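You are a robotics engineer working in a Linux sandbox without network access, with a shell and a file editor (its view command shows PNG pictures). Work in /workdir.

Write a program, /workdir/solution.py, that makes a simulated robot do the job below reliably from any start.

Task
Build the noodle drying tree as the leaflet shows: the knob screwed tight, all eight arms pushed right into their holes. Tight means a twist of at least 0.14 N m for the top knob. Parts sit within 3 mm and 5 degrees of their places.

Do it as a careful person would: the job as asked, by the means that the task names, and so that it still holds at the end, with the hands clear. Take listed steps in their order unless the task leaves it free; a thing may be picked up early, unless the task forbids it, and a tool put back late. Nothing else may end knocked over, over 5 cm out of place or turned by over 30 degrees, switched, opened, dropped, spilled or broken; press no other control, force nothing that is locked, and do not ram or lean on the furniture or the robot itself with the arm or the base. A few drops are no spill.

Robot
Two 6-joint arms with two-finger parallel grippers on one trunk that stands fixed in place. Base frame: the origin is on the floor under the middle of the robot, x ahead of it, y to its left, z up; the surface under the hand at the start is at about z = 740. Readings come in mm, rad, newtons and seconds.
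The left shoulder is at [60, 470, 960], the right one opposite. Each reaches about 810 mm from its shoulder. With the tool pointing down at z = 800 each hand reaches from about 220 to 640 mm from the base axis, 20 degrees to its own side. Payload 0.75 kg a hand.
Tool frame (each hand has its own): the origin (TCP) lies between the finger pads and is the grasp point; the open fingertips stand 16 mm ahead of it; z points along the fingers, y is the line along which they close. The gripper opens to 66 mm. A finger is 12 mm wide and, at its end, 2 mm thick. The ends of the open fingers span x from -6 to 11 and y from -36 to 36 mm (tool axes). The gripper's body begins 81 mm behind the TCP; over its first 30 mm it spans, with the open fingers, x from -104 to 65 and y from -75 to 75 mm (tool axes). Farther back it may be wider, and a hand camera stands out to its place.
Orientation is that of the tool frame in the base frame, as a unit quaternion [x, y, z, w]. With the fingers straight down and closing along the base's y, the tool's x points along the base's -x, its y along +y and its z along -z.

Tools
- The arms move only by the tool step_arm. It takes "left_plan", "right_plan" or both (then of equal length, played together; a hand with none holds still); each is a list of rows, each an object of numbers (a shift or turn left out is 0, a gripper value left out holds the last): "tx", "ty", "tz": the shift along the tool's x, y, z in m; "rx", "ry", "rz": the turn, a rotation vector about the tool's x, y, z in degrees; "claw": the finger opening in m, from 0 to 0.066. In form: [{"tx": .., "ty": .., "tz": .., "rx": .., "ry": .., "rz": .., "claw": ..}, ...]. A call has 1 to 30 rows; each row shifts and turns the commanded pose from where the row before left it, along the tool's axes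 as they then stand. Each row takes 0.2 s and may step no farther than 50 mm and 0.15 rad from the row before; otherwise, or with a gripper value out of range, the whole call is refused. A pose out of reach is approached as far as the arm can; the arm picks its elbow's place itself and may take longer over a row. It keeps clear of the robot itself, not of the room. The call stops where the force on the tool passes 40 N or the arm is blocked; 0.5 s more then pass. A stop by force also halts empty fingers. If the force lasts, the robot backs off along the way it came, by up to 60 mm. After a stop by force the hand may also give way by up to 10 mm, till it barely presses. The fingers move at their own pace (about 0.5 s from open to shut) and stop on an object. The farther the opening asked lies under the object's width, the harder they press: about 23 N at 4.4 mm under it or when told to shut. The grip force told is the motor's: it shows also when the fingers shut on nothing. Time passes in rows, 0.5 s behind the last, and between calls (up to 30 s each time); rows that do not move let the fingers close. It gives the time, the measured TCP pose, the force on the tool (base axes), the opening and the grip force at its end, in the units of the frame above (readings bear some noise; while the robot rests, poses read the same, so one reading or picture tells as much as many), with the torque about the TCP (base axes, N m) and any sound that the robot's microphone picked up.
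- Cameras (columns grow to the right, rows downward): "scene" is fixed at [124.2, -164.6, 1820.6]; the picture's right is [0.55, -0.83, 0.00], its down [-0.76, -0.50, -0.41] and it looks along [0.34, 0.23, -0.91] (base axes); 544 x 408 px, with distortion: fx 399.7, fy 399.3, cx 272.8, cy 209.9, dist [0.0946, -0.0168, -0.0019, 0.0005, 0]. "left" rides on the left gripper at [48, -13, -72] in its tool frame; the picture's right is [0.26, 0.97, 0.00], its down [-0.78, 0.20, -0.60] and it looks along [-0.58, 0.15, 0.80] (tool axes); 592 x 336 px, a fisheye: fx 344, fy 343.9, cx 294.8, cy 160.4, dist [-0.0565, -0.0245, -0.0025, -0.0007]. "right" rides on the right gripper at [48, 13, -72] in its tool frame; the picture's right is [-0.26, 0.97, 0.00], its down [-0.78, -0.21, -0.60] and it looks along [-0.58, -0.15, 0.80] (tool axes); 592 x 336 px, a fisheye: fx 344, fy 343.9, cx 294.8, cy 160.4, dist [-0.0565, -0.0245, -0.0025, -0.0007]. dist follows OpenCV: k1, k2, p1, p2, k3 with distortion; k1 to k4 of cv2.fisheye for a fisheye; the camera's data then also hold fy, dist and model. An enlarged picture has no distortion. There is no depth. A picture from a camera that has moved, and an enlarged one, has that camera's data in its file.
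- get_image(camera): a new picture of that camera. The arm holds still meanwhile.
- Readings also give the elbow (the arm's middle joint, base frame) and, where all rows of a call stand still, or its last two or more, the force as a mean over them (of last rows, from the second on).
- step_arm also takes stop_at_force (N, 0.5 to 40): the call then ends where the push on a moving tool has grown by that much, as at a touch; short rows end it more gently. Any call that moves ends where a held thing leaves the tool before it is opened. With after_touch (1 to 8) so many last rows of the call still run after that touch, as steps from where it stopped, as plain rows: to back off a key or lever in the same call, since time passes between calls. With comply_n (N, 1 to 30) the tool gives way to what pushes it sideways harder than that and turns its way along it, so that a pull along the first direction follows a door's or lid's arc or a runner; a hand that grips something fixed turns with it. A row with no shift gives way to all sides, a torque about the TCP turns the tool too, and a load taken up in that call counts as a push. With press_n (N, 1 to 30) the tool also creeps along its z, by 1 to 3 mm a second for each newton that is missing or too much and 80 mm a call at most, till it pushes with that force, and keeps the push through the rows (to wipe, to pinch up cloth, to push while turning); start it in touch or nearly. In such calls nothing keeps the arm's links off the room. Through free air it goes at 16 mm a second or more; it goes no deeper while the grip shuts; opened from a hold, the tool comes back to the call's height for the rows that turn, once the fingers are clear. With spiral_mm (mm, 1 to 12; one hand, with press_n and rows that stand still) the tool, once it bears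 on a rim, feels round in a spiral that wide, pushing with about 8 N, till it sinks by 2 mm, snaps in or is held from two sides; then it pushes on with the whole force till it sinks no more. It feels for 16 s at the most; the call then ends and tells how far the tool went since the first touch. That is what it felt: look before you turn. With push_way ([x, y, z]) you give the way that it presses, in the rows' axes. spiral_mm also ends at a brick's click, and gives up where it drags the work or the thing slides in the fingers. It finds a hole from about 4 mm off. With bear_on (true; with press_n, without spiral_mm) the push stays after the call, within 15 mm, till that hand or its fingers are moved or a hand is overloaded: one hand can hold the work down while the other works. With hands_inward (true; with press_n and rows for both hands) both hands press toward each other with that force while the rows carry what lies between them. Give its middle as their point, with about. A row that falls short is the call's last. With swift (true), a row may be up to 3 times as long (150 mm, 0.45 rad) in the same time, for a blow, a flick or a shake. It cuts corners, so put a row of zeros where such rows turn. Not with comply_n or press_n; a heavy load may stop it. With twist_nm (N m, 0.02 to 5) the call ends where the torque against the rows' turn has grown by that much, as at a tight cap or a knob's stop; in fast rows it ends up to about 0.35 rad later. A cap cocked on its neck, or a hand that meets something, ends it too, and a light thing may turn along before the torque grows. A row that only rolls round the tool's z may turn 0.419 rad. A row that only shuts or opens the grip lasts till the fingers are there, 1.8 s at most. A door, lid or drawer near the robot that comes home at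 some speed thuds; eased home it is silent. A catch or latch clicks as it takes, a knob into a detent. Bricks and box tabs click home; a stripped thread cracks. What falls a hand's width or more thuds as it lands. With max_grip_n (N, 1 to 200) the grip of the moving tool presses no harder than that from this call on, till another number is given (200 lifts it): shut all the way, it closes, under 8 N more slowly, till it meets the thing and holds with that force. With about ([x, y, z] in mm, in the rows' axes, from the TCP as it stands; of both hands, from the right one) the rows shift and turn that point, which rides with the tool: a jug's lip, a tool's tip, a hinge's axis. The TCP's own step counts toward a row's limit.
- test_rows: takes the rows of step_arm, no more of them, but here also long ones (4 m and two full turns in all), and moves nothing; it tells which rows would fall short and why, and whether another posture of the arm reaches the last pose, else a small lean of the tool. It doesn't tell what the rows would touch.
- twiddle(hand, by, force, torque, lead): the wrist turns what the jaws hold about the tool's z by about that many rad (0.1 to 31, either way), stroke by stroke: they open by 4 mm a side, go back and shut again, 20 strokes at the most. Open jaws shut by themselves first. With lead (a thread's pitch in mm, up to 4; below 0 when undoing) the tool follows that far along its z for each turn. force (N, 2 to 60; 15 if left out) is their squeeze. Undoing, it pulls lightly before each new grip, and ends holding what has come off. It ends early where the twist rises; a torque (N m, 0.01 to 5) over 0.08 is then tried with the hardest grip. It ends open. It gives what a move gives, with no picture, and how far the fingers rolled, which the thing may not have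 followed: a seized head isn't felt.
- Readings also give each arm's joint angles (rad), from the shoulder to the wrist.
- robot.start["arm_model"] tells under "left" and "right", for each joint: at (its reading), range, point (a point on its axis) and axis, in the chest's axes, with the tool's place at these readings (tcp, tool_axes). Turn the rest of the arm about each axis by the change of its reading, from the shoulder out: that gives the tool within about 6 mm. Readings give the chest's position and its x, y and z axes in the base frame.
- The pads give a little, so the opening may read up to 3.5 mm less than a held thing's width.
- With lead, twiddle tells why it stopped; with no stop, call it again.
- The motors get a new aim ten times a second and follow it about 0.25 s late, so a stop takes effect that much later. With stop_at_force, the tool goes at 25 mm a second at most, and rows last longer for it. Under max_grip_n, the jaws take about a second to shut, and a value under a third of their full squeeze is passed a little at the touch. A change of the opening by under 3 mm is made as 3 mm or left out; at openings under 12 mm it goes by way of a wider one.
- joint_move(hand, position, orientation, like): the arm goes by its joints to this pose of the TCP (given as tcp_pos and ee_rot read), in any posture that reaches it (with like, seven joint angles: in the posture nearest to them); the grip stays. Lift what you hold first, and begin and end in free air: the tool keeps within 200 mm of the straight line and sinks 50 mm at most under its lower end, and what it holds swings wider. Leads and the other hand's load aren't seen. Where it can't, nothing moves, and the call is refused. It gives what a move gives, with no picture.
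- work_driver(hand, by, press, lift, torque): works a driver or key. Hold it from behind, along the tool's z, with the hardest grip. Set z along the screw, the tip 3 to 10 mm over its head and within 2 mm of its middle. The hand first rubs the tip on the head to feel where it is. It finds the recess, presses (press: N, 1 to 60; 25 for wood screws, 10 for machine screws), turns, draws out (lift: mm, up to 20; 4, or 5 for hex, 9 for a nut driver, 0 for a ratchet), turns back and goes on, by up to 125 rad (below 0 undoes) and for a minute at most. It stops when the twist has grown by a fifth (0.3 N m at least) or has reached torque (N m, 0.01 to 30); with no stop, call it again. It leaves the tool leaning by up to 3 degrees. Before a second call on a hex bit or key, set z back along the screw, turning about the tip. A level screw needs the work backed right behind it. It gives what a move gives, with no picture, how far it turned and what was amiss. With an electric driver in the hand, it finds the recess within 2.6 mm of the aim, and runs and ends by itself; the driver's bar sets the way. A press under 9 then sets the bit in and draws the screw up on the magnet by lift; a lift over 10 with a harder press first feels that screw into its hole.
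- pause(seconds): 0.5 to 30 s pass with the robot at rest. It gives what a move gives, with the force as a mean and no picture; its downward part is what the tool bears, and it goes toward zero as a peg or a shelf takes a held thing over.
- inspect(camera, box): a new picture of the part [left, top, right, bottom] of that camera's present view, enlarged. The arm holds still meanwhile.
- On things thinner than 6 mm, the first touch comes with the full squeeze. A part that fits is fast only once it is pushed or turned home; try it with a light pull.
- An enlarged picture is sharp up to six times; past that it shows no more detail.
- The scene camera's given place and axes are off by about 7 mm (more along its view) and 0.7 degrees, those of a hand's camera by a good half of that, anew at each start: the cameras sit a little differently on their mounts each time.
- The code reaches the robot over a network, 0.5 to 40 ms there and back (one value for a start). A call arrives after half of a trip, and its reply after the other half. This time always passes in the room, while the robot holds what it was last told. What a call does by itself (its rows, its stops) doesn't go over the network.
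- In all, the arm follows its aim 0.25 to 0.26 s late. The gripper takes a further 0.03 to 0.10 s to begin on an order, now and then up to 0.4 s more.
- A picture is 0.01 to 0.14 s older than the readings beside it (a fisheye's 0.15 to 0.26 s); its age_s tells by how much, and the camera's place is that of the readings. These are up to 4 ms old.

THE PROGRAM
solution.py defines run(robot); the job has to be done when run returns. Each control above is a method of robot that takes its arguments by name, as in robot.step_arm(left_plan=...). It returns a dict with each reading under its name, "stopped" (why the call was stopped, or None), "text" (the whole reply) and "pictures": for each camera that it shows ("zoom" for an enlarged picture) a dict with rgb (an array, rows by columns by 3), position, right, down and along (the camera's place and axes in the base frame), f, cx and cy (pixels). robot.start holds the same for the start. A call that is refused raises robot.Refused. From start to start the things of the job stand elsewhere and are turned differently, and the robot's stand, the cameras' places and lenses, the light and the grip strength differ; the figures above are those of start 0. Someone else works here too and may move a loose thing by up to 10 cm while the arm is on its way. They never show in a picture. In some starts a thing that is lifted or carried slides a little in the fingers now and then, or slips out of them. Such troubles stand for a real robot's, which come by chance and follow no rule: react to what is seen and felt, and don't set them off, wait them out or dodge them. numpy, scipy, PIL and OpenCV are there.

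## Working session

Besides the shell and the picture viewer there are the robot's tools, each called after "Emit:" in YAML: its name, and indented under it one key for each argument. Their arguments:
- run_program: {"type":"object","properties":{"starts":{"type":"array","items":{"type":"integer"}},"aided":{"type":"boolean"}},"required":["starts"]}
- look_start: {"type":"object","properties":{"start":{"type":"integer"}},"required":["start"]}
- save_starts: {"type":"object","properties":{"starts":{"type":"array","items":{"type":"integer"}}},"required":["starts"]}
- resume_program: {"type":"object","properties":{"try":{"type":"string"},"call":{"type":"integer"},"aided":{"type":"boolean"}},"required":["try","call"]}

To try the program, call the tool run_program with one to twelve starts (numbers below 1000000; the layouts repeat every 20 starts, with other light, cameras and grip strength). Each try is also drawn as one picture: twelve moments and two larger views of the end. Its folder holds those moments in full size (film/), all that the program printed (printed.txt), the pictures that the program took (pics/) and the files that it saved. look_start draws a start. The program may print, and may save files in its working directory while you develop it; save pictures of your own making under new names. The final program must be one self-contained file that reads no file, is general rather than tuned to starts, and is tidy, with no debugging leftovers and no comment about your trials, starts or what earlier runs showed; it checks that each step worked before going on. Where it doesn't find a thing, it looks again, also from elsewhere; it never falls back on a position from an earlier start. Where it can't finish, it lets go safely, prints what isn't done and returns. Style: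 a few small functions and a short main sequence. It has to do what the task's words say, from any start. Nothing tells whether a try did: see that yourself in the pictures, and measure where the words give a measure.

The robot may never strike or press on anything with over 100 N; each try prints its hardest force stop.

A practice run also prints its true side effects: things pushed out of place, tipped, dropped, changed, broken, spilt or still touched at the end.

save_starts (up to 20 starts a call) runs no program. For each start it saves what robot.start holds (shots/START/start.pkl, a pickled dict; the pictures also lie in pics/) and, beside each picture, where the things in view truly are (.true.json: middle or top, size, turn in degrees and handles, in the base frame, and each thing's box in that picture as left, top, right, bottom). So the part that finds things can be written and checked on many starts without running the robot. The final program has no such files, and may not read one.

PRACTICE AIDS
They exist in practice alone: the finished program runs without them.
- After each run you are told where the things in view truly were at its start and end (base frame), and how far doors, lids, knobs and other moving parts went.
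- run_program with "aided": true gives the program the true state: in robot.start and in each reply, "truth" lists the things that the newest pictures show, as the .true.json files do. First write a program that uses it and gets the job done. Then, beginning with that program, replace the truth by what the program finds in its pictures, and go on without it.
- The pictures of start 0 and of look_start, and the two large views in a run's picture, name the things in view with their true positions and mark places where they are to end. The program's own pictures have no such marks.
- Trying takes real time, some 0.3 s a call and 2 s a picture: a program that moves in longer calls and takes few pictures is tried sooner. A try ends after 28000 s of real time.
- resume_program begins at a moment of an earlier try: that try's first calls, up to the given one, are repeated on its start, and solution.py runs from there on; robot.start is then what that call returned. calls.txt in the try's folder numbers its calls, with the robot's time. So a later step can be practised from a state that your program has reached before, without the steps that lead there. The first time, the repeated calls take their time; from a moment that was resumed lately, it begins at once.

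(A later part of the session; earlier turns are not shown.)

View /tmp/m0.png

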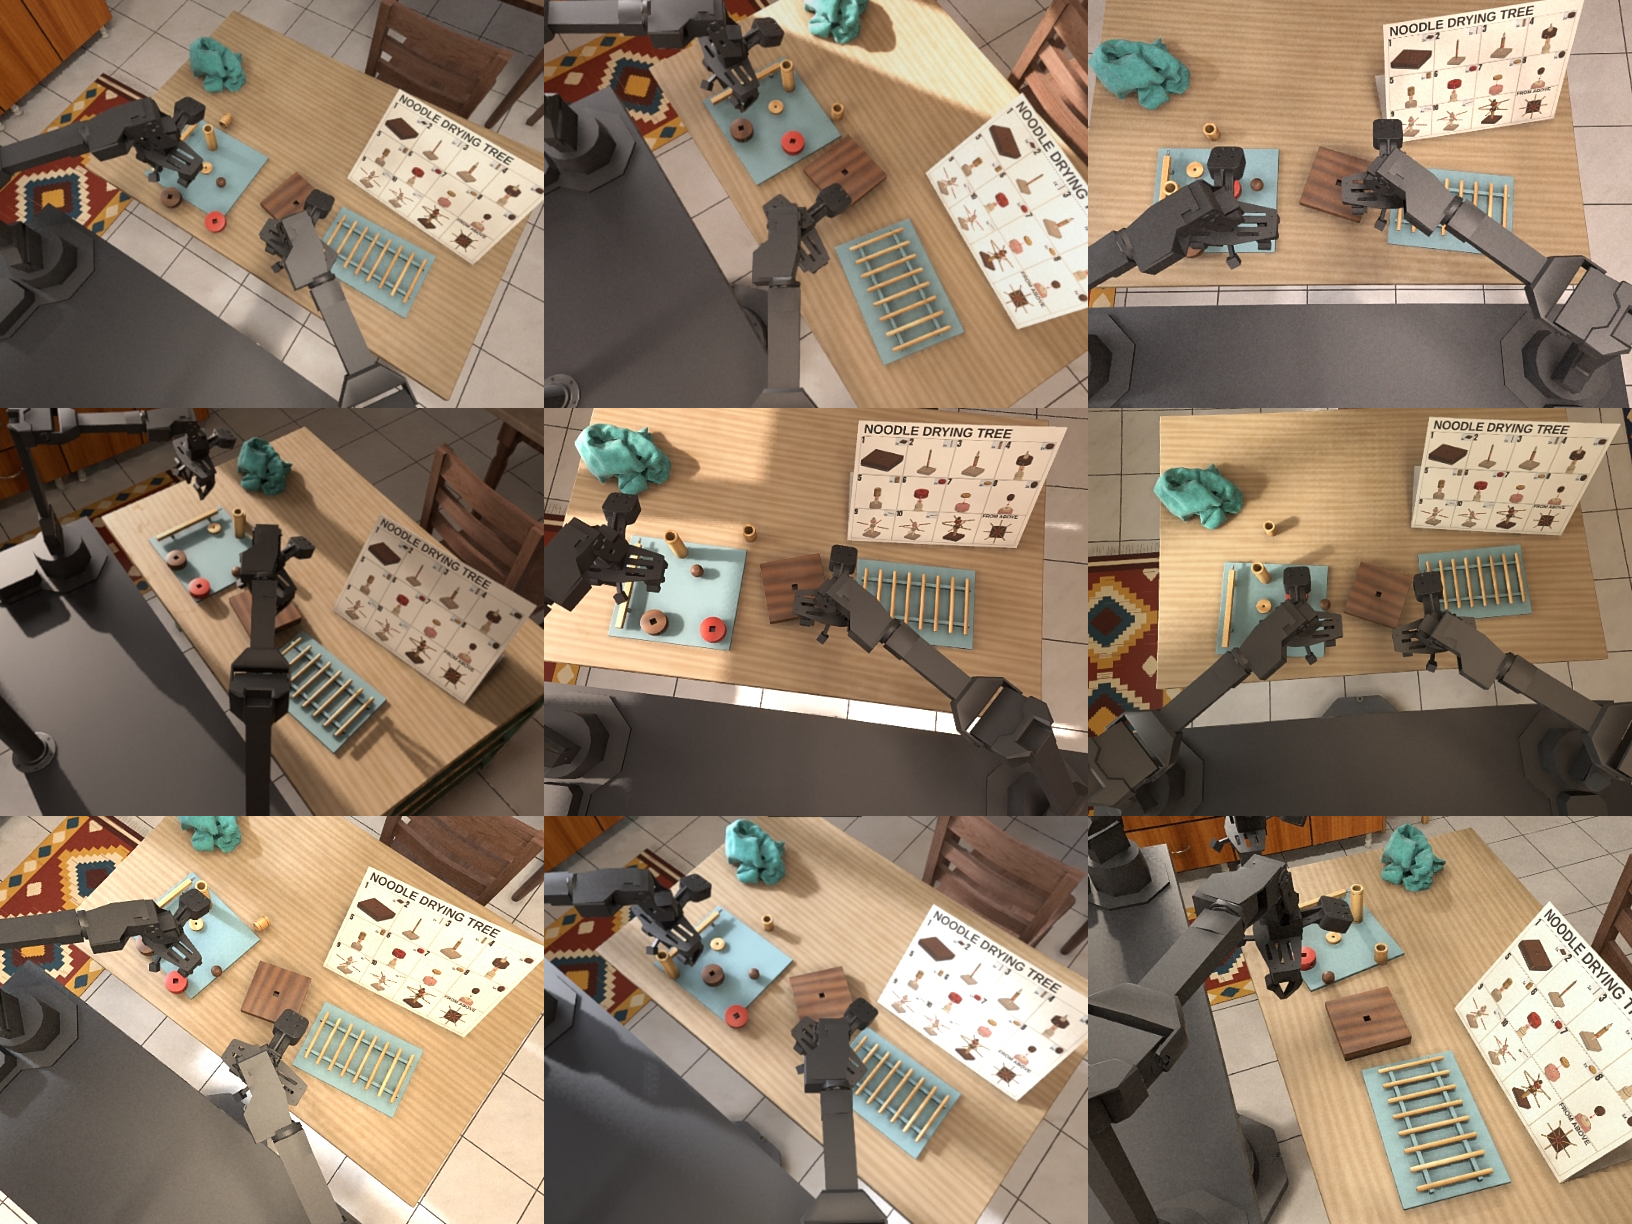

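```bash
cd /workdir; cat > solution.py <<'E'
import numpy as np, cv2
def run(robot):
    n=0
    for box in ([300,5,530,145],[305,25,420,85],[410,25,525,85],[303,62,418,140],[400,62,515,140],[30,120,220,250]):
        r=robot.inspect(camera='scene',box=box)
        p=r['pictures']['zoom']
        print(r['text'], {k:(v if k!='rgb' else v.shape) for k,v in p.items()}, r.keys())
    print([a for a in dir(robot)])
    r=robot.get_image(camera='left'); print(r['text'], r.keys())
E
```

```text
(no output)
```

Emit:
run_program:
  starts: [4]
  aided: true

```text
start 4: the program ran to its end; ended at 0 s after 7 calls; force stops 0; side effects: none; picture: runs/003_start4/film.png
truly, at the start (base frame, mm): weighted tree base middle [475.0, 81.0, 756.0], turned -72.0 degrees; square post middle [438.0, 475.0, 765.0], turned -90.0 degrees; long sleeve middle [534.0, 373.0, 798.0], turned 19.0 degrees; dark hub middle [347.0, 398.0, 760.0], turned -56.0 degrees; short sleeve middle [603.0, 213.0, 760.0], turned -155.0 degrees; red hub middle [347.0, 259.0, 760.0], turned -84.0 degrees; thick washer middle [457.0, 528.0, 744.0], turned 23.0 degrees; dowel arm middle [478.0, -88.0, 762.0], turned 1.0 degrees; dowel arm middle [479.0, -123.0, 762.0], turned 1.0 degrees; dowel arm middle [479.0, -158.0, 762.0], turned 1.0 degrees; dowel arm middle [480.0, -193.0, 762.0], turned 1.0 degrees; dowel arm middle [481.0, -228.0, 762.0], turned 1.0 degrees; dowel arm middle [481.0, -263.0, 762.0], turned 1.0 degrees; dowel arm middle [482.0, -298.0, 762.0], turned 1.0 degrees; dowel arm middle [482.0, -333.0, 762.0], turned 1.0 degrees; top knob middle [487.0, 323.0, 762.0], turned -6.0 degrees
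truly, at the end (base frame, mm): weighted tree base middle [475.0, 81.0, 756.0], turned -72.0 degrees; square post middle [438.0, 475.0, 765.0], turned -90.0 degrees; long sleeve middle [534.0, 373.0, 798.0], turned 19.0 degrees; dark hub middle [347.0, 398.0, 760.0], turned -56.0 degrees; short sleeve middle [603.0, 213.0, 760.0], turned -155.0 degrees; red hub middle [347.0, 259.0, 760.0], turned -84.0 degrees; thick washer middle [457.0, 528.0, 744.0], turned 23.0 degrees; dowel arm middle [478.0, -88.0, 762.0], turned 1.0 degrees; dowel arm middle [479.0, -123.0, 762.0], turned 1.0 degrees; dowel arm middle [479.0, -158.0, 762.0], turned 1.0 degrees; dowel arm middle [480.0, -193.0, 762.0], turned 1.0 degrees; dowel arm middle [481.0, -228.0, 762.0], turned 1.0 degrees; dowel arm middle [481.0, -263.0, 762.0], turned 1.0 degrees; dowel arm middle [482.0, -298.0, 762.0], turned 1.0 degrees; dowel arm middle [482.0, -333.0, 762.0], turned 1.0 degrees; top knob middle [487.0, 323.0, 762.0], turned -6.0 degrees
{'position': array([ 123.6,   -6.7, 1896.9]), 'right': array([ 0.1275, -0.9918,  0.    ]), 'down': array([-0.9596, -0.1234, -0.2528]), 'along': array([ 0.2508,  0.0322, -0.9675]), 'f': 2339.6, 'cx': -152.5, 'cy': 938.1, 'age_s': 0.113, 'rgb': (410, 544, 3)} dict_keys(['stopped', 'text', '4.81 times; it has an f, cx and cy of its own', 'truth', 'pictures'])
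4.92 times; it has an f, cx and cy of its own {'position': array([ 123.6,   -6.7, 1896.9]), 'right': array([ 0.1275, -0.9918,  0.    ]), 'down': array([-0.9596, -0.1234, -0.2528]), 'along': array([ 0.2508,  0.0322, -0.9675]), 'f': 2396.2, 'cx': -661.2, 'cy': 948.2, 'age_s': 0.13, 'rgb': (410, 544, 3)} dict_keys(['stopped', 'text', '4.92 times; it has an f, cx and cy of its own', 'truth', 'pictures'])
4.78 times; it has an f, cx and cy of its own {'position': array([ 123.6,   -6.7, 1896.9]), 'right': array([ 0.1275, -0.9918,  0.    ]), 'down': array([-0.9596, -0.1234, -0.2528]), 'along': array([ 0.2508,  0.0322, -0.9675]), 'f': 2328.0, 'cx': -142.9, 'cy': 720.1, 'age_s': 0.127, 'rgb': (410, 544, 3)} dict_keys(['stopped', 'text', '4.78 times; it has an f, cx and cy of its own', 'truth', 'pictures'])
4.89 times; it has an f, cx and cy of its own {'position': array([ 123.6,   -6.7, 1896.9]), 'right': array([ 0.1275, -0.9918,  0.    ]), 'down': array([-0.9596, -0.1234, -0.2528]), 'along': array([ 0.2508,  0.0322, -0.9675]), 'f': 2380.5, 'cx': -612.2, 'cy': 727.3, 'age_s': 0.11, 'rgb': (410, 544, 3)} dict_keys(['stopped', 'text', '4.89 times; it has an f, cx and cy of its own', 'truth', 'pictures'])
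2.94 times; it has an f, cx and cy of its own {'position': array([ 123.6,   -6.7, 1896.9]), 'right': array([ 0.1275, -0.9918,  0.    ]), 'down': array([-0.9596, -0.1234, -0.2528]), 'along': array([ 0.2508,  0.0322, -0.9675]), 'f': 1429.9, 'cx': 698.1, 'cy': 277.2, 'age_s': 0.126, 'rgb': (410, 544, 3)} dict_keys(['stopped', 'text', '2.94 times; it has an f, cx and cy of its own', 'truth', 'pictures'])
['Refused', '__class__', '__delattr__', '__dict__', '__dir__', '__doc__', '__eq__', '__firstlineno__', '__format__', '__ge__', '__getattr__', '__getattribute__', '__getstate__', '__gt__', '__hash__', '__init__', '__init_subclass__', '__le__', '__lt__', '__module__', '__ne__', '__new__', '__reduce__', '__reduce_ex__', '__repr__', '__setattr__', '__sizeof__', '__static_attributes__', '__str__', '__subclasshook__', '__weakref__', '_answer', '_n', 'start']
taken dict_keys(['stopped', 'text', 'taken', 'truth', 'pictures'])
```

```bash
cd /workdir; ls -R runs/003_start4 | head -60; cat runs/003_start4/calls.txt; cat runs/003_start4/printed.txt | head -3; python3 -c "
import cv2,glob,numpy as np
f=sorted(glob.glob('runs/003_start4/pics/*zoom*.png')); print(f)
im=[cv2.resize(cv2.imread(x),None,fx=1.6,fy=1.6,interpolation=cv2.INTER_CUBIC) for x in f]
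cv2.imwrite('/tmp/a.png',np.vstack([np.hstack(im[1:3]),np.hstack(im[3:5])]))
"
```

```text
runs/003_start4:
calls.txt
film
film.png
pics
printed.txt
solution.py

runs/003_start4/film:
00_0s.png
01_0s.png
02_0s.png
03_0s.png
04_0s.png
05_0s.png
06_0s.png
07_0s.png
08_0s.png
09_0s.png
10_0s.png
11_0s.png

runs/003_start4/pics:
000_left.json
000_left.png
000_right.json
000_right.png
000_scene.json
000_scene.png
001_zoom.json
001_zoom.png
002_zoom.json
002_zoom.png
003_zoom.json
003_zoom.png
004_zoom.json
004_zoom.png
005_zoom.json
005_zoom.png
006_zoom.json
006_zoom.png
007_left.json
007_left.png
1 0.0 s inspect
2 0.1 s inspect
3 0.1 s inspect
4 0.2 s inspect
5 0.2 s inspect
6 0.3 s inspect
7 0.3 s get_image
2.43 times; it has an f, cx and cy of its own {'position': array([ 123.6,   -6.7, 1896.9]), 'right': array([ 0.1275, -0.9918,  0.    ]), 'down': array([-0.9596, -0.1234, -0.2528]), 'along': array([ 0.2508,  0.0322, -0.9675]), 'f': 1183.4, 'cx': -65.0, 'cy': 503.4, 'age_s': 0.13, 'rgb': (410, 544, 3)} dict_keys(['stopped', 'text', '2.43 times; it has an f, cx and cy of its own', 'truth', 'pictures'])
4.81 times; it has an f, cx and cy of its own {'position': array([ 123.6,   -6.7, 1896.9]), 'right': array([ 0.1275, -0.9918,  0.    ]), 'down': array([-0.9596, -0.1234, -0.2528]), 'along': array([ 0.2508,  0.0322, -0.9675]), 'f': 2339.6, 'cx': -152.5, 'cy': 938.1, 'age_s': 0.113, 'rgb': (410, 544, 3)} dict_keys(['stopped', 'text', '4.81 times; it has an f, cx and cy of its own', 'truth', 'pictures'])
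4.92 times; it has an f, cx and cy of its own {'position': array([ 123.6,   -6.7, 1896.9]), 'right': array([ 0.1275, -0.9918,  0.    ]), 'down': array([-0.9596, -0.1234, -0.2528]), 'along': array([ 0.2508,  0.0322, -0.9675]), 'f': 2396.2, 'cx': -661.2, 'cy': 948.2, 'age_s': 0.13, 'rgb': (410, 544, 3)} dict_keys(['stopped', 'text', '4.92 times; it has an f, cx and cy of its own', 'truth', 'pictures'])
['runs/003_start4/pics/001_zoom.png', 'runs/003_start4/pics/002_zoom.png', 'runs/003_start4/pics/003_zoom.png', 'runs/003_start4/pics/004_zoom.png', 'runs/003_start4/pics/005_zoom.png', 'runs/003_start4/pics/006_zoom.png']
```

View /tmp/a.png

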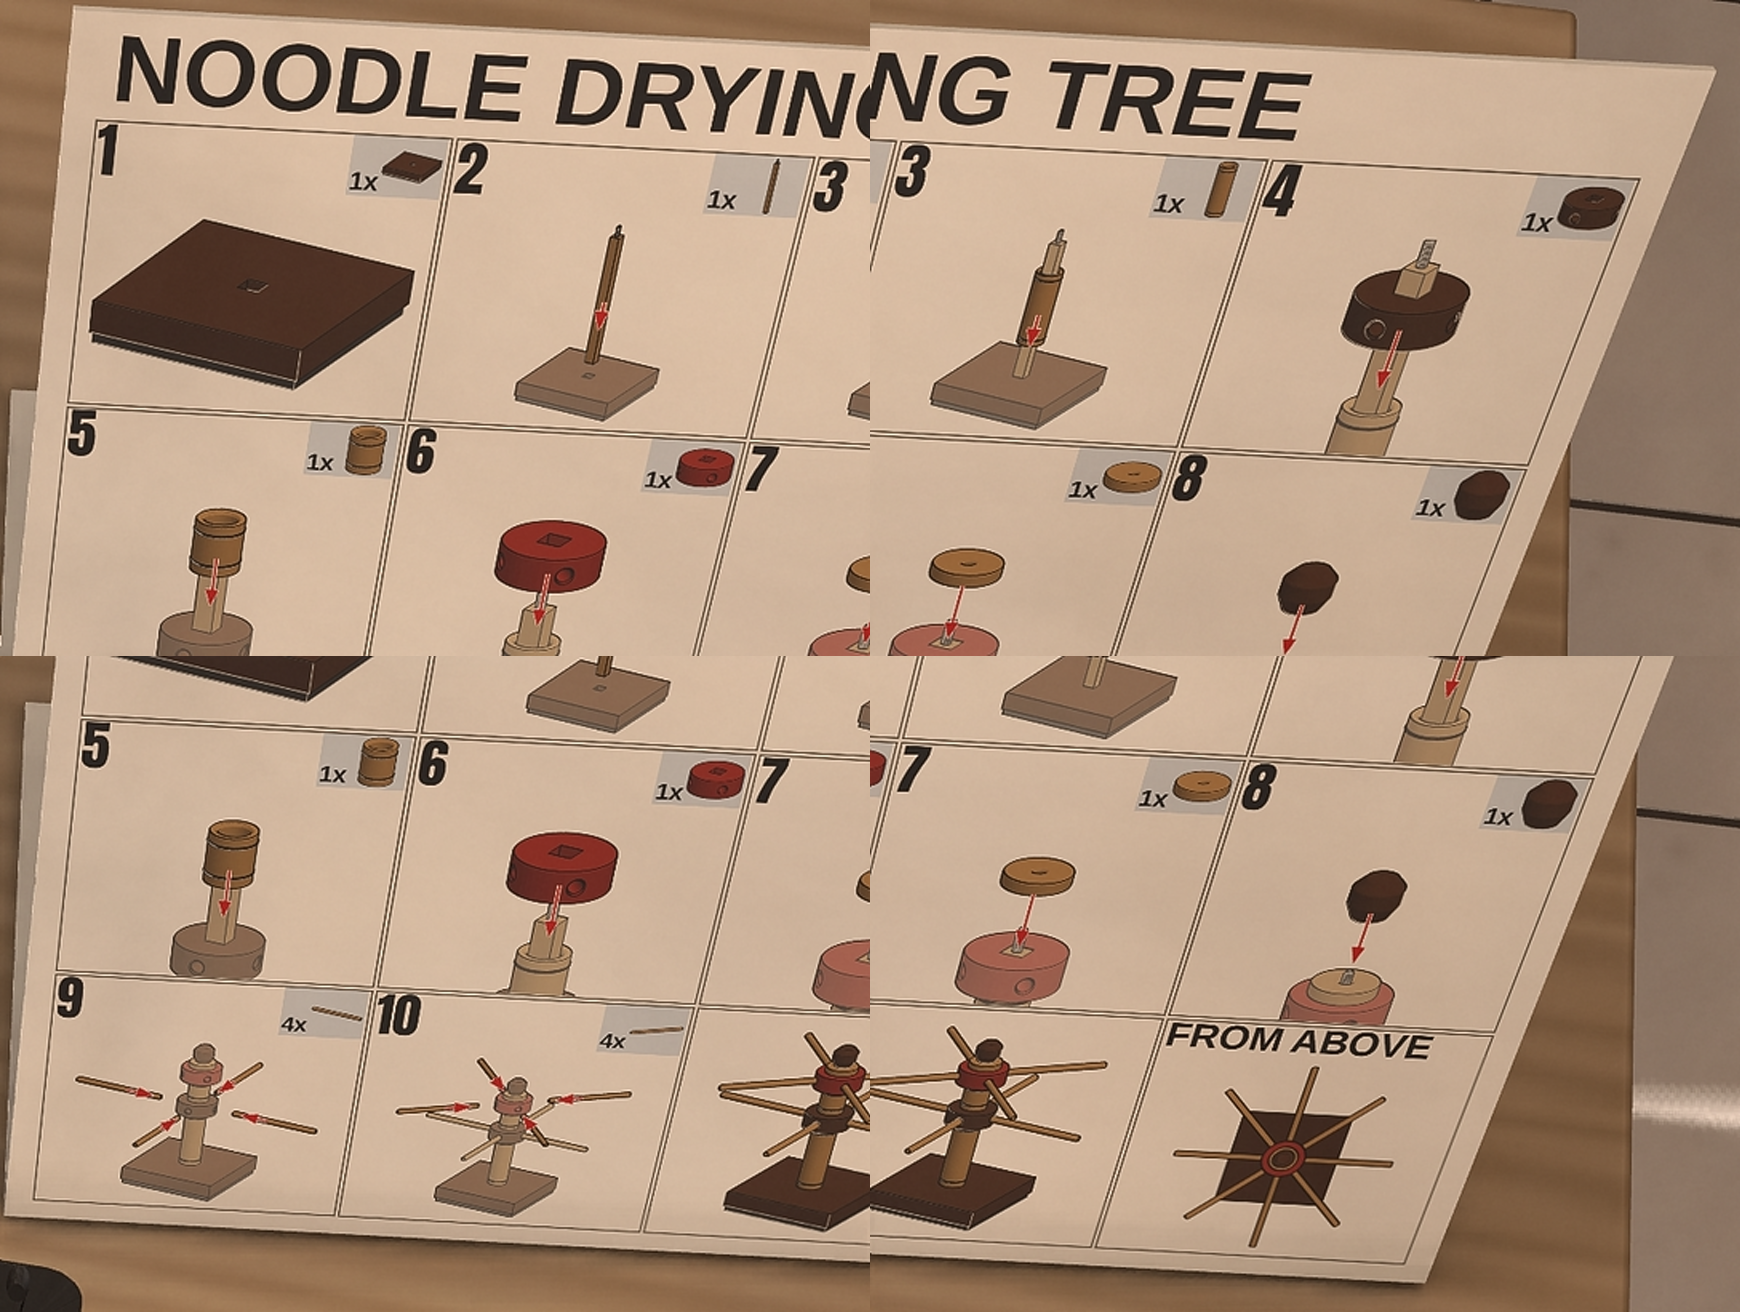

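View /workdir/runs/003_start4/film.png

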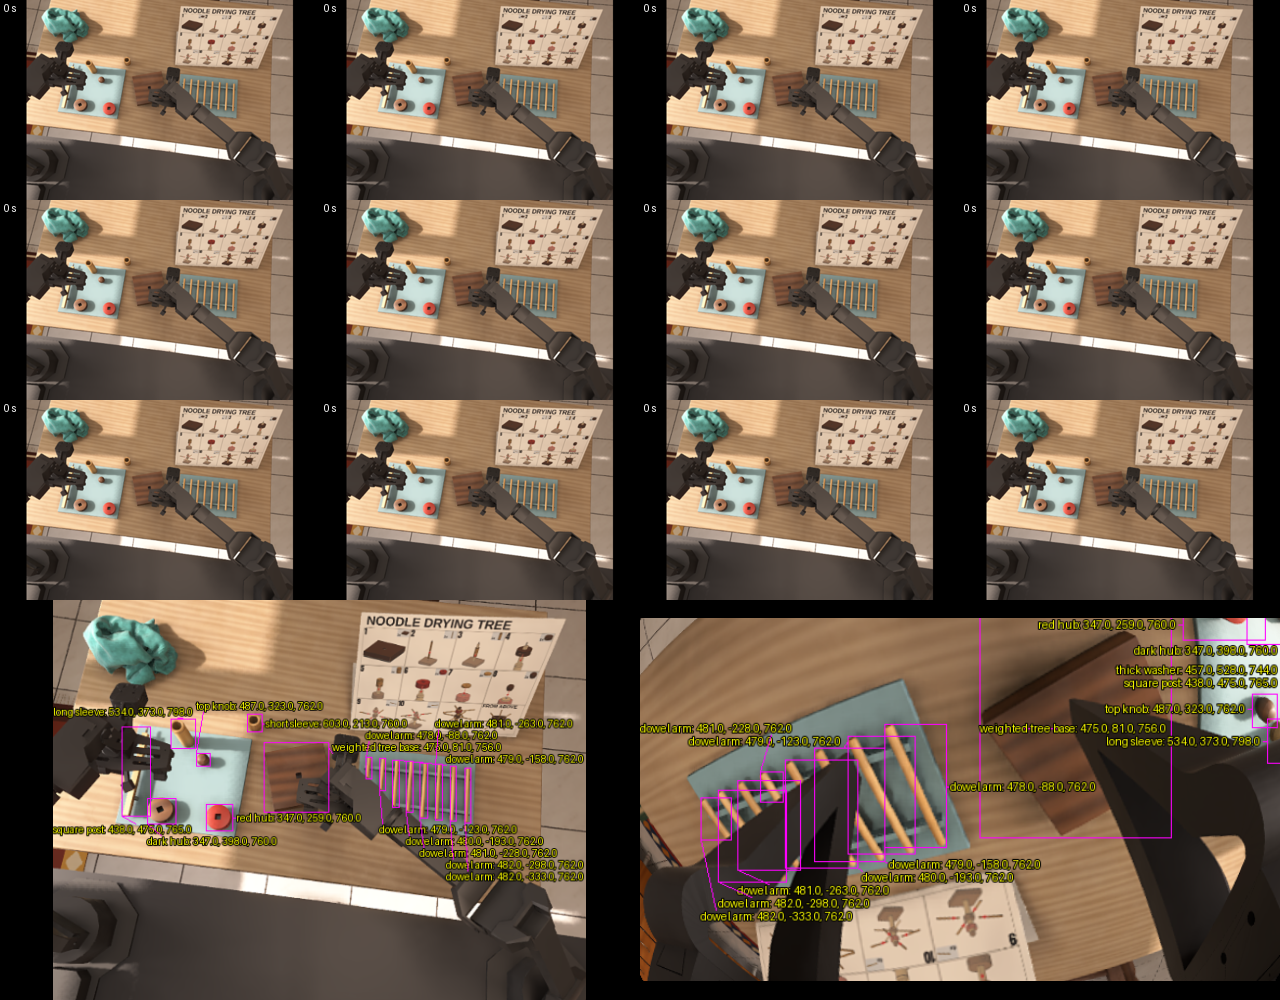

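View /workdir/runs/003_start4/pics/000_left.png

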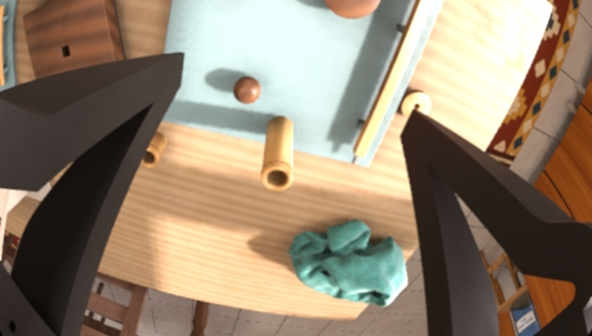

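```bash
mkdir -p /workdir/dev; cd /workdir; cat > dev/lib0.py <<'E'
import numpy as np, cv2, pickle, time, os
from scipy.spatial.transform import Rotation as Rot
np.set_printoptions(precision=2,suppress=True,linewidth=160)
def pose(R,p):
    T=np.eye(4);T[:3,:3]=R;T[:3,3]=p;return T
def inv(T): return pose(T[:3,:3].T,-T[:3,:3].T@T[:3,3])
def rv(v): return Rot.from_rotvec(v).as_matrix()
def lg(R): return Rot.from_matrix(R).as_rotvec()
def tool(az,tilt,roll=0):
    return rv([0,0,np.radians(az)])@rv([0,-np.radians(tilt),0])@np.diag([-1.,1,-1])@rv([0,0,np.radians(roll)])
class X:
    def __init__(s,robot):
        s.r=robot; s.last=dict(robot.start); s.cmd={h:s.read(h) for h in('left','right')}; s.log=[]
    def read(s,h): return pose(Rot.from_quat(s.last[h+'_ee_rot']).as_matrix(),s.last[h+'_tcp_pos'])
    def up(s,r):
        s.last.update(r); return r
    def rows(s,A,B,step=40,turn=0.13):
        d=B[:3,3]-A[:3,3]; w=lg(A[:3,:3].T@B[:3,:3])
        n=int(max(1,np.ceil(np.linalg.norm(d)/step),np.ceil(np.linalg.norm(w)/turn)))
        out=[];R=A[:3,:3]
        for i in range(n):
            t=R.T@d/n/1000; r=np.degrees(w/n)
            out.append(dict(tx=t[0],ty=t[1],tz=t[2],rx=r[0],ry=r[1],rz=r[2])); R=R@rv(w/n)
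        return [{k:float(v) for k,v in o.items()} for o in out]
    def move(s,h,T,step=40,claw=None,still=0,quiet=False,**kw):
        rows=s.rows(s.cmd[h],T,step)+[{} for _ in range(still)]
        if claw is not None: rows[0]['claw']=claw/1000
        for i in range(0,len(rows),30):
            t=time.time()
            r=s.up(s.r.step_arm(**{h+'_plan':rows[i:i+30]},**kw))
        s.cmd[h]=T.copy(); M=s.read(h)
        if not quiet: print(h,'t',r['time_s'],'cmd',T[:3,3],'err',M[:3,3]-T[:3,3],np.degrees(lg(M[:3,:3]@T[:3,:3].T)),'F',r[h+'_ft_force'],'gap',r[h+'_finger_gap'],r['stopped'],list(r.get('pictures',{})),'%.1fs'%(time.time()-t))
        return r
    def snap(s,cam,box=None,tag=''):
        r=s.r.get_image(camera=cam) if box is None else s.r.inspect(camera=cam,box=[int(b) for b in box])
        p=r['pictures'][cam if box is None else 'zoom']
        s.log.append(dict(tag=tag,cam=cam,box=box,pic=p,state={k:v for k,v in s.last.items() if k not in('pictures',)},truth=r.get('truth')))
        return p
    def save(s,name='log.pkl'): pickle.dump(dict(start=s.r.start,log=s.log),open(name,'wb'))
E
cat > dev/e1.py <<'E'
def run(robot):
    x=X(robot)
    print(os.getcwd())
    h='left'
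    r=x.move(h,x.cmd[h]); print(r['text']); print(r.keys())
    for i in range(2): x.move(h,x.cmd[h])
    T=pose(tool(0,0),[400,350,900])
    x.move(h,T)
    for i in range(2): x.move(h,T)
    for ax in range(3):
        for d in [1,1,1,1,1,1,-1,-1,-1,-1,-1,-1,-1,-1,-1,-1,-1,-1,3,3]:
            T[ax,3]+=d; x.move(h,T)
    x.snap('left')
    for p,az,t in [([347,398,800],0,0),([347,259,800],0,0),([487,323,810],0,0),([480,330,900],0,0),([457,528,810],0,0),([500,475,810],0,0),([500,475,900],0,0),([350,475,900],0,0),([350,475,810],0,0),([350,450,900],0,0),([420,130,900],-45,20),([450,110,810],-45,20)]:
        x.move(h,pose(tool(az,t),p)); x.snap('left'); x.snap('left',[200,40,400,152])
    x.save()
E
cat dev/lib0.py dev/e1.py > solution.py
```

```text
(no output)
```

Emit:
run_program:
  starts: [4]
  aided: true

```text
start 4: the program ran to its end; ended at 67 s after 103 calls; force stops 0; side effects: none; picture: runs/004_start4/film.png
truly, at the start (base frame, mm): weighted tree base middle [475.0, 81.0, 756.0], turned -72.0 degrees; square post middle [438.0, 475.0, 765.0], turned -90.0 degrees; long sleeve middle [534.0, 373.0, 798.0], turned 19.0 degrees; dark hub middle [347.0, 398.0, 760.0], turned -56.0 degrees; short sleeve middle [603.0, 213.0, 760.0], turned -155.0 degrees; red hub middle [347.0, 259.0, 760.0], turned -84.0 degrees; thick washer middle [457.0, 528.0, 744.0], turned 23.0 degrees; dowel arm middle [478.0, -88.0, 762.0], turned 1.0 degrees; dowel arm middle [479.0, -123.0, 762.0], turned 1.0 degrees; dowel arm middle [479.0, -158.0, 762.0], turned 1.0 degrees; dowel arm middle [480.0, -193.0, 762.0], turned 1.0 degrees; dowel arm middle [481.0, -228.0, 762.0], turned 1.0 degrees; dowel arm middle [481.0, -263.0, 762.0],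 turned 1.0 degrees; dowel arm middle [482.0, -298.0, 762.0], turned 1.0 degrees; dowel arm middle [482.0, -333.0, 762.0], turned 1.0 degrees; top knob middle [487.0, 323.0, 762.0], turned -6.0 degrees
truly, at the end (base frame, mm): weighted tree base middle [475.0, 81.0, 756.0], turned -72.0 degrees; square post middle [438.0, 475.0, 765.0], turned -90.0 degrees; long sleeve middle [534.0, 373.0, 798.0], turned 19.0 degrees; dark hub middle [347.0, 398.0, 760.0], turned -56.0 degrees; short sleeve middle [603.0, 213.0, 760.0], turned -155.0 degrees; red hub middle [347.0, 259.0, 760.0], turned -84.0 degrees; thick washer middle [457.0, 528.0, 744.0], turned 23.0 degrees; dowel arm middle [478.0, -88.0, 762.0], turned 1.0 degrees; dowel arm middle [479.0, -123.0, 762.0], turned 1.0 degrees; dowel arm middle [479.0, -158.0, 762.0], turned 1.0 degrees; dowel arm middle [480.0, -193.0, 762.0], turned 1.0 degrees; dowel arm middle [481.0, -228.0, 762.0], turned 1.0 degrees; dowel arm middle [481.0, -263.0, 762.0], turned 1.0 degrees; dowel arm middle [482.0, -298.0, 762.0], turned 1.0 degrees; dowel arm middle [482.0, -333.0, 762.0], turned 1.0 degrees; top knob middle [487.0, 323.0, 762.0], turned -6.0 degrees
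 0.2 -0.5 -0.4] [-0.11  0.23 -0.11] F [2.4, -1.4, 1.3] gap 66.1 None [] 0.6s
left t 43.4 cmd [400. 350. 900.] err [ 0.7 -0.7  0.6] [-0.23  0.   -0.11] F [0.7, -0.4, 2.9] gap 66.1 None [] 0.6s
left t 44.1 cmd [400. 350. 899.] err [ 1.4 -0.8  1.6] [-0.34 -0.11 -0.11] F [2.2, -0.8, 2.3] gap 66.1 None [] 0.6s
left t 44.8 cmd [400. 350. 898.] err [ 1.8 -0.9  2.3] [-0.34 -0.34  0.  ] F [5.1, -1.5, 2.2] gap 66.1 None [] 0.6s
left t 45.6 cmd [400. 350. 897.] err [ 1.7 -0.9  2.9] [-0.34 -0.34  0.  ] F [3.3, -1.1, 3.3] gap 66.1 None [] 0.5s
left t 46.3 cmd [400. 350. 896.] err [ 1.8 -0.9  3.7] [-0.34 -0.34  0.  ] F [3.0, -2.3, 4.9] gap 66.1 None [] 0.5s
left t 47.0 cmd [400. 350. 895.] err [ 2.  -0.9  4.1] [-0.34 -0.46  0.  ] F [1.8, -1.7, 4.9] gap 66.1 None [] 0.8s
left t 47.8 cmd [400. 350. 894.] err [ 2.1 -1.3  4.6] [-0.34 -0.57  0.  ] F [0.9, -1.3, 5.6] gap 66.1 None [] 0.5s
left t 48.5 cmd [400. 350. 897.] err [ 1.5 -0.6  1.3] [-0.34 -0.34  0.  ] F [-2.4, 0.0, 0.4] gap 66.1 None [] 0.5s
left t 49.2 cmd [400. 350. 900.] err [-0.1 -0.1 -1.5] [-0.23  0.11  0.  ] F [-3.0, 0.9, -2.3] gap 66.1 None [] 0.5s
left t 50.6 cmd [347. 398. 800.] err [ 5.8 -1.5  6. ] [-0.46 -0.8  -0.23] F [2.0, -1.0, 4.6] gap 66.1 None [] 1.1s
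left t 52.1 cmd [347. 259. 800.] err [0.9 2.4 2.1] [-0.34 -0.34  0.  ] F [-7.8, 5.6, 1.3] gap 66.1 None [] 1.0s
left t 53.5 cmd [487. 323. 810.] err [-2.6 -0.7  1.4] [-0.23 -0.23 -0.11] F [-12.6, 3.6, 1.0] gap 66.1 None [] 1.0s
left t 54.7 cmd [480. 330. 900.] err [ -5.2   0.7 -16.7] [ 0.34  1.72 -0.11] F [-2.3, 0.1, -7.2] gap 66.1 None [] 1.1s
left t 56.5 cmd [457. 528. 810.] err [ 6.2 -2.6  6.2] [-0.46 -0.57 -0.23] F [3.2, 1.0, 4.8] gap 66.1 None [] 1.5s
left t 57.6 cmd [500. 475. 810.] err [-0.9  0.6  3.5] [-0.69 -0.11 -0.11] F [-12.8, -0.1, 2.2] gap 66.1 None [] 0.8s
left t 58.8 cmd [500. 475. 900.] err [ -3.3  -0.3 -16.2] [-0.69  1.95 -0.23] F [-1.3, -0.7, -5.7] gap 66.1 None [] 1.0s
left t 60.2 cmd [350. 475. 900.] err [ 4.4 -2.2 -4.4] [-0.57  0.8  -0.11] F [10.9, -0.9, -1.8] gap 66.1 None [] 1.2s
left t 61.5 cmd [350. 475. 810.] err [ 6.2 -2.2  6.4] [-0.46 -0.8   0.11] F [3.1, -0.2, 4.5] gap 66.1 None [] 0.9s
left t 62.7 cmd [350. 450. 900.] err [-3.9  1.5 -7.7] [-0.34  1.26  0.  ] F [0.2, 0.9, -8.3] gap 66.1 None [] 1.0s
left t 65.3 cmd [420. 130. 900.] err [-0.4  2.2  2.9] [0.54 0.1  0.31] F [-7.6, 8.8, 0.5] gap 66.1 None [] 2.0s
left t 66.5 cmd [450. 110. 810.] err [-3.2  1.9  1.9] [ 0.74  0.12 -0.04] F [-9.2, 7.6, 3.0] gap 66.1 None [] 1.0s
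```

```bash
cd /workdir; ls runs/004_start4; head -c 9500 runs/004_start4/printed.txt; python3 -c "
import cv2,glob,numpy as np
f=sorted(glob.glob('runs/004_start4/pics/*left*.png'))[1:]
im=[cv2.imread(x) for x in f][:12]
cv2.imwrite('/tmp/a.png',np.vstack([np.hstack(im[i*3:i*3+3]) for i in range(4)]))
"
```

```text
calls.txt
film
film.png
log.pkl
pics
printed.txt
solution.py
/workdir/runs/004_start4
left t 0.7 cmd [ 358.4  343.4 1042.3] err [-0.1  0.  -0.1] [0. 0. 0.] F [5.1, -2.7, 3.5] gap 66.1 None [] 0.7s
time_s: 0.7
left_tcp_pos: [358.3, 343.4, 1042.2]
left_ee_rot: [0.0, 1.0, 0.002, -0.005]
left_ft_force: [5.1, -2.7, 3.5]
left_mean force: [3.25, -1.38, 2.87]
left_moment: [0.06, 0.27, 0.02]
left_finger_gap: 66.1
left_grip_force: 0.0
left_joint angles: [0.401, -0.108, 0.0, 1.754, 0.0, 1.506, 0.4]
left_elbow: [85.0, 459.1, 1265.0]
right_tcp_pos: [353.1, -20.9, 961.5]
right_ee_rot: [-0.001, 1.0, -0.007, -0.003]
right_ft_force: [-6.1, -9.2, -3.6]
right_mean force: [-4.52, -6.98, -2.97]
right_moment: [0.26, -0.06, 0.02]
right_finger_gap: 66.1
right_grip_force: 0.1
right_joint angles: [0.993, 0.703, 0.0, 0.831, -0.002, 1.621, 0.991]
right_elbow: [191.0, -269.0, 1149.9]
left joints allow a turn about the tool's z of: [3.316, -2.618]
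chest position: [0.1, -0.0, 959.9]
chest axes: [[1.0, 0.0, 0.0], [0.0, 1.0, 0.0], [0.0, 0.0, 1.0]]
dict_keys(['stopped', 'text', 'time_s', 'left_tcp_pos', 'left_ee_rot', 'left_ft_force', 'left_mean force', 'left_moment', 'left_finger_gap', 'left_grip_force', 'left_joint angles', 'left_elbow', 'right_tcp_pos', 'right_ee_rot', 'right_ft_force', 'right_mean force', 'right_moment', 'right_finger_gap', 'right_grip_force', 'right_joint angles', 'right_elbow', "left joints allow a turn about the tool's z of", 'chest position', 'chest axes', 'truth', 'pictures'])
left t 1.5 cmd [ 358.4  343.4 1042.3] err [-0.2  0.1 -0.1] [0. 0. 0.] F [3.7, -2.3, 3.8] gap 66.1 None [] 0.7s
left t 2.2 cmd [ 358.4  343.4 1042.3] err [-0.2  0.1 -0.2] [0. 0. 0.] F [3.8, -2.0, 3.5] gap 66.1 None [] 0.6s
left t 3.5 cmd [400. 350. 900.] err [ 0.3 -1.1  5.2] [-0.46 -0.69 -0.11] F [1.6, -1.2, 4.6] gap 66.1 None [] 1.1s
left t 4.3 cmd [400. 350. 900.] err [ 0.7 -1.2  3.7] [-0.46 -0.69 -0.11] F [1.7, -0.9, 4.6] gap 66.1 None [] 0.6s
left t 5.0 cmd [400. 350. 900.] err [ 0.6 -1.1  3.6] [-0.46 -0.69 -0.11] F [0.8, -0.6, 4.4] gap 66.1 None [] 0.6s
left t 5.8 cmd [401. 350. 900.] err [-0.7 -0.6  2.6] [-0.34 -0.46 -0.11] F [-4.0, 1.2, 2.8] gap 66.1 None [] 1.0s
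left t 6.5 cmd [402. 350. 900.] err [-1.3  0.8  1.5] [-0.34 -0.34 -0.11] F [-8.9, 2.3, -1.2] gap 66.1 None [] 0.6s
left t 7.2 cmd [403. 350. 900.] err [-1.8  0.8  1.2] [-0.34 -0.34 -0.11] F [-11.0, 2.8, -2.1] gap 66.1 None [] 0.7s
left t 8.0 cmd [404. 350. 900.] err [-1.4  0.2  1.1] [-0.34 -0.34 -0.11] F [-12.3, 2.2, -1.6] gap 66.1 None [] 0.7s
left t 8.7 cmd [405. 350. 900.] err [-1.9  0.1  1. ] [-0.34 -0.34 -0.11] F [-10.1, 3.6, -1.7] gap 66.1 None [] 0.6s
left t 9.4 cmd [406. 350. 900.] err [-1.4 -0.4  1.9] [-0.34 -0.34 -0.11] F [-9.9, 3.5, -1.4] gap 66.1 None [] 0.6s
left t 10.2 cmd [405. 350. 900.] err [-0.3 -0.4  2. ] [-0.34 -0.34 -0.11] F [-6.9, 1.4, -0.5] gap 66.1 None [] 0.7s
left t 10.9 cmd [404. 350. 900.] err [ 0.8 -0.4  2. ] [-0.34 -0.34 -0.11] F [-2.3, 0.6, 1.2] gap 66.1 None [] 0.9s
left t 11.7 cmd [403. 350. 900.] err [ 1.7 -0.3  1.9] [-0.34 -0.34 -0.11] F [3.7, -1.9, 2.2] gap 66.1 None [] 0.6s
left t 12.4 cmd [402. 350. 900.] err [1.9 0.1 1.2] [-0.23 -0.23 -0.11] F [5.3, -3.1, 2.5] gap 66.1 None [] 0.7s
left t 13.1 cmd [401. 350. 900.] err [2.1 0.1 0.4] [-0.23 -0.11 -0.11] F [6.4, -1.9, 2.9] gap 66.1 None [] 0.6s
left t 13.9 cmd [400. 350. 900.] err [ 1.9  0.5 -0.5] [-0.11  0.11 -0.11] F [6.5, -1.8, 1.8] gap 66.1 None [] 0.6s
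left t 14.6 cmd [399. 350. 900.] err [ 1.1  1.1 -2.5] [ 0.    0.46 -0.11] F [8.2, -2.5, 0.7] gap 66.1 None [] 0.6s
left t 15.3 cmd [398. 350. 900.] err [ 0.7  0.6 -3.1] [ 0.    0.46 -0.11] F [9.7, -2.6, 0.3] gap 66.1 None [] 0.6s
left t 16.1 cmd [397. 350. 900.] err [ 1.5  0.6 -3.2] [ 0.    0.46 -0.11] F [9.9, -3.0, -0.6] gap 66.1 None [] 0.8s
left t 16.8 cmd [396. 350. 900.] err [ 0.8  0.7 -4.4] [ 0.11  0.69 -0.11] F [11.0, -2.9, -1.1] gap 66.1 None [] 0.6s
left t 17.6 cmd [395. 350. 900.] err [ 0.9  0.7 -5.1] [ 0.11  0.8  -0.11] F [11.9, -4.2, -1.4] gap 66.1 None [] 0.6s
left t 18.3 cmd [394. 350. 900.] err [ 0.2  0.8 -5.6] [ 0.23  0.92 -0.11] F [12.8, -3.9, -2.1] gap 66.1 None [] 0.6s
left t 19.0 cmd [397. 350. 900.] err [-2.8  0.8 -5.5] [ 0.23  0.92 -0.11] F [-1.6, 0.3, -3.8] gap 66.1 None [] 0.6s
left t 19.8 cmd [400. 350. 900.] err [-2.9  0.  -3.2] [ 0.    0.46 -0.11] F [-7.2, 1.9, -3.7] gap 66.1 None [] 0.6s
left t 20.5 cmd [400. 351. 900.] err [-2.5 -0.6 -3.2] [ 0.    0.34 -0.11] F [-4.9, 0.3, -3.6] gap 66.1 None [] 0.6s
left t 21.2 cmd [400. 352. 900.] err [-1.8 -0.5 -2.8] [ 0.    0.34 -0.11] F [-5.1, 1.2, -3.1] gap 66.1 None [] 0.8s
left t 22.0 cmd [400. 353. 900.] err [-1.   0.4 -2.8] [-0.11  0.34 -0.11] F [-4.1, 0.4, -2.0] gap 66.1 None [] 0.6s
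left t 22.7 cmd [400. 354. 900.] err [-0.8 -0.3 -2.7] [-0.11  0.34 -0.11] F [-1.9, 0.2, -2.2] gap 66.1 None [] 0.6s
left t 23.4 cmd [400. 355. 900.] err [-0.3 -0.1 -2.5] [-0.11  0.34 -0.23] F [-0.4, -0.4, -1.7] gap 66.1 None [] 0.6s
left t 24.2 cmd [400. 356. 900.] err [ 0.  -0.2 -2.7] [-0.11  0.34 -0.23] F [-0.2, -0.5, -1.9] gap 66.1 None [] 0.6s
left t 24.9 cmd [400. 355. 900.] err [ 0.1  0.8 -2.6] [-0.11  0.34 -0.23] F [0.2, -0.1, -1.6] gap 66.1 None [] 0.6s
left t 25.7 cmd [400. 354. 900.] err [ 0.1  1.5 -2.5] [-0.11  0.34 -0.23] F [-1.3, 1.7, -3.4] gap 66.1 None [] 0.6s
left t 26.4 cmd [400. 353. 900.] err [-0.5  1.8 -2.3] [-0.11  0.34 -0.23] F [-4.7, 2.2, -4.3] gap 66.1 None [] 0.9s
left t 27.1 cmd [400. 352. 900.] err [-0.4  2.6 -2.2] [-0.11  0.34 -0.23] F [-4.6, 2.0, -4.1] gap 66.1 None [] 0.6s
left t 27.9 cmd [400. 351. 900.] err [-0.9  2.1 -2.1] [-0.11  0.34 -0.23] F [-7.3, 3.2, -2.9] gap 66.1 None [] 0.6s
left t 28.6 cmd [400. 350. 900.] err [-0.9  1.7 -1.7] [-0.11  0.34 -0.11] F [-3.7, 1.7, -1.8] gap 66.1 None [] 0.6s
left t 29.4 cmd [400. 349. 900.] err [-0.7  2.2 -1.6] [-0.11  0.23 -0.11] F [-7.7, 2.9, -3.7] gap 66.1 None [] 0.6s
left t 30.1 cmd [400. 348. 900.] err [-0.9  1.  -1.1] [-0.11  0.23 -0.11] F [-7.5, 3.3, -3.0] gap 66.1 None [] 0.6s
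left t 30.8 cmd [400. 347. 900.] err [-1.   0.9 -0.8] [-0.11  0.23 -0.11] F [-5.8, 1.8, -1.9] gap 66.1 None [] 0.5s
left t 31.6 cmd [400. 346. 900.] err [-0.9  1.8 -0.7] [-0.11  0.11 -0.11] F [-5.2, 3.0, -1.3] gap 66.1 None [] 0.9s
left t 32.3 cmd [400. 345. 900.] err [-1.6  1.2 -0.7] [-0.23  0.11 -0.11] F [-5.9, 3.1, -0.3] gap 66.1 None [] 0.6s
left t 33.0 cmd [400. 344. 900.] err [-1.6  0.9 -0.6] [-0.23  0.11 -0.23] F [-5.8, 3.1, -2.0] gap 66.1 None [] 0.5s
left t 33.8 cmd [400. 347. 900.] err [-1.4 -1.4 -0.5] [-0.23  0.11 -0.11] F [-4.8, 0.1, -1.6] gap 66.1 None [] 0.6s
left t 34.5 cmd [400. 350. 900.] err [ 0.  -1.2 -0.3] [-0.23  0.11 -0.11] F [-0.1, -0.4, 0.2] gap 66.1 None [] 0.7s
left t 35.2 cmd [400. 350. 901.] err [-0.2 -0.8 -1.3] [-0.11  0.23 -0.11] F [0.6, -0.2, -1.8] gap 66.1 None [] 0.6s
left t 36.0 cmd [400. 350. 902.] err [-0.3 -0.7 -2.2] [-0.11  0.23 -0.11] F [-2.1, 0.0, -2.0] gap 66.1 None [] 0.6s
left t 36.7 cmd [400. 350. 903.] err [-0.9 -0.3 -3.5] [-0.11  0.34 -0.11] F [-2.8, 1.3, -3.7] gap 66.1 None [] 0.9s
left t 37.5 cmd [400. 350. 904.] err [-1.4  0.1 -4.4] [ 0.    0.57 -0.11] F [-4.5, -0.3, -4.5] gap 66.1 None [] 0.5s
left t 38.2 cmd [400. 350. 905.] err [-2.   0.4 -5. ] [ 0.11  0.69 -0.11] F [-3.7, 0.6, -5.1] gap 66.1 None [] 0.6s
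left t 38.9 cmd [400. 350. 906.] err [-1.9  0.4 -5.8] [ 0.    0.69 -0.11] F [-3.0, 0.7, -5.4] gap 66.1 None [] 0.6s
left t 39.7 cmd [400. 350. 905.] err [-1.7  0.4 -4.6] [ 0.    0.69 -0.11] F [-2.3, 1.4, -4.1] gap 66.1 None [] 0.6s
left t 40.4 cmd [400. 350. 904.] err [-1.7  0.1 -3.5] [ 0.    0.69 -0.11] F [-0.3, -0.6, -2.1] gap 66.1 None [] 0.6s
left t 41.1 cmd [400. 350. 903.] err [-1.4  0.  -2.5] [ 0.    0.57 -0.11] F [1.7, -0.8, -0.4] gap 66.1 None [] 0.6s
left t 41.9 cmd [400. 350. 902.] err [-0.6  0.  -1.2] [-0.11  0.34 -0.11] F [-0.7, -0.7, 0.3] gap 66.1 None [] 0.8s
left t 42.6 cmd [400. 350. 901.] err [ 0.2 -0.5 -0.4] [-0.11  0.23 -0.11] F [2.4, -1.4, 1.3] gap 66.1 None [] 0.6s
left t 43.4 cmd [400. 350. 900.] err [ 0.7 -0.7  0.6] [-0.23  0.   -0.11] F [0.7, -0.4, 2.9] gap 66.1 None [] 0.6s
left t 44.1 cmd [400. 350. 899.] err [ 1.4 -0.8  1.6] [-0.34 -0.11 -0.11] F [2.2, -0.8, 2.3] gap 66.1 None [] 0.6s
left t 44.8 cmd [400. 350. 898.] err [ 1.8 -0.9  2.3] [-0.34 -0.34  0.  ] F [5.1, -1.5, 2.2] gap 66.1 None [] 0.6s
left t 45.6 cmd [400. 350. 897.] err [ 1.7 -0.9  2.9] [-0.34 -0.34  0.  ] F [3.3, -1.1, 3.3] gap 66.1 None [] 0.5s
left t 46.3 cmd [400. 350. 896.] err [ 1.8 -0.9  3.7] [-0.34 -0.34  0.  ] F [3.0, -2.3, 4.9] gap 66.1 None [] 0.5s
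left t 47.0 cmd [400. 350. 895.] err [ 2.  -0.9  4.1] [-0.34 -0.46  0.  ] F [1.8, -1.7, 4.9] gap 66.1 None [] 0.8s
left t 47.8 cmd [400. 350. 894.] err [ 2.1 -1.3  4.6] [-0.34 -0.57  0.  ] F [0.9, -1.3, 5.6] gap 66.1 None [] 0.5s
left t 48.5 cmd [400. 350. 897.] err [ 1.5 -0.6  1.3] [-0.34 -0.34  0.  ] F [-2.4, 0.0, 0.4] gap 66.1 None [] 0.5s
left t 49.2 cmd [400. 350. 900.] err [-0.1 -0.1 -1.5] [-0.23  0.11  0.  ] F [-3.0, 0.9, -2.3] gap 66.1 None [] 0.5s
left t 50.6 cmd [347. 398. 800.] err [ 5.8 -1.5  6. ] [-0.46 -0.8  -0.23] F [2.0, -1.0, 4.6] gap 66.1 None [] 1.1s
left t 52.1 cmd [347. 259. 800.] err [0.9 2.4 2.1] [-0.34 -0.34  0.  ] F [-7.8, 5.6, 1.3] gap 66.1 None [] 1.0s
left t 53.5 cmd [487. 323. 810.] err [-2.6 -0.7  1.4] [-0.23 -0.23 -0.11] F [-12.6, 3.6, 1.0] gap 66.1 None [] 1.0s
left t 54.7 cmd [480. 330. 900.] err [ -5.2   0.7 -16.7] [ 0.34  1.72 -0.11] F [-2.3, 0.1, -7.2] gap 66.1 None [] 1.1s
left t 56.5 cmd [457. 528. 810.] err [ 6.2 -2.6  6.2] [-0.46 -0.57 -0.23] F [3.2, 1.0, 4.8] gap 66.1
```

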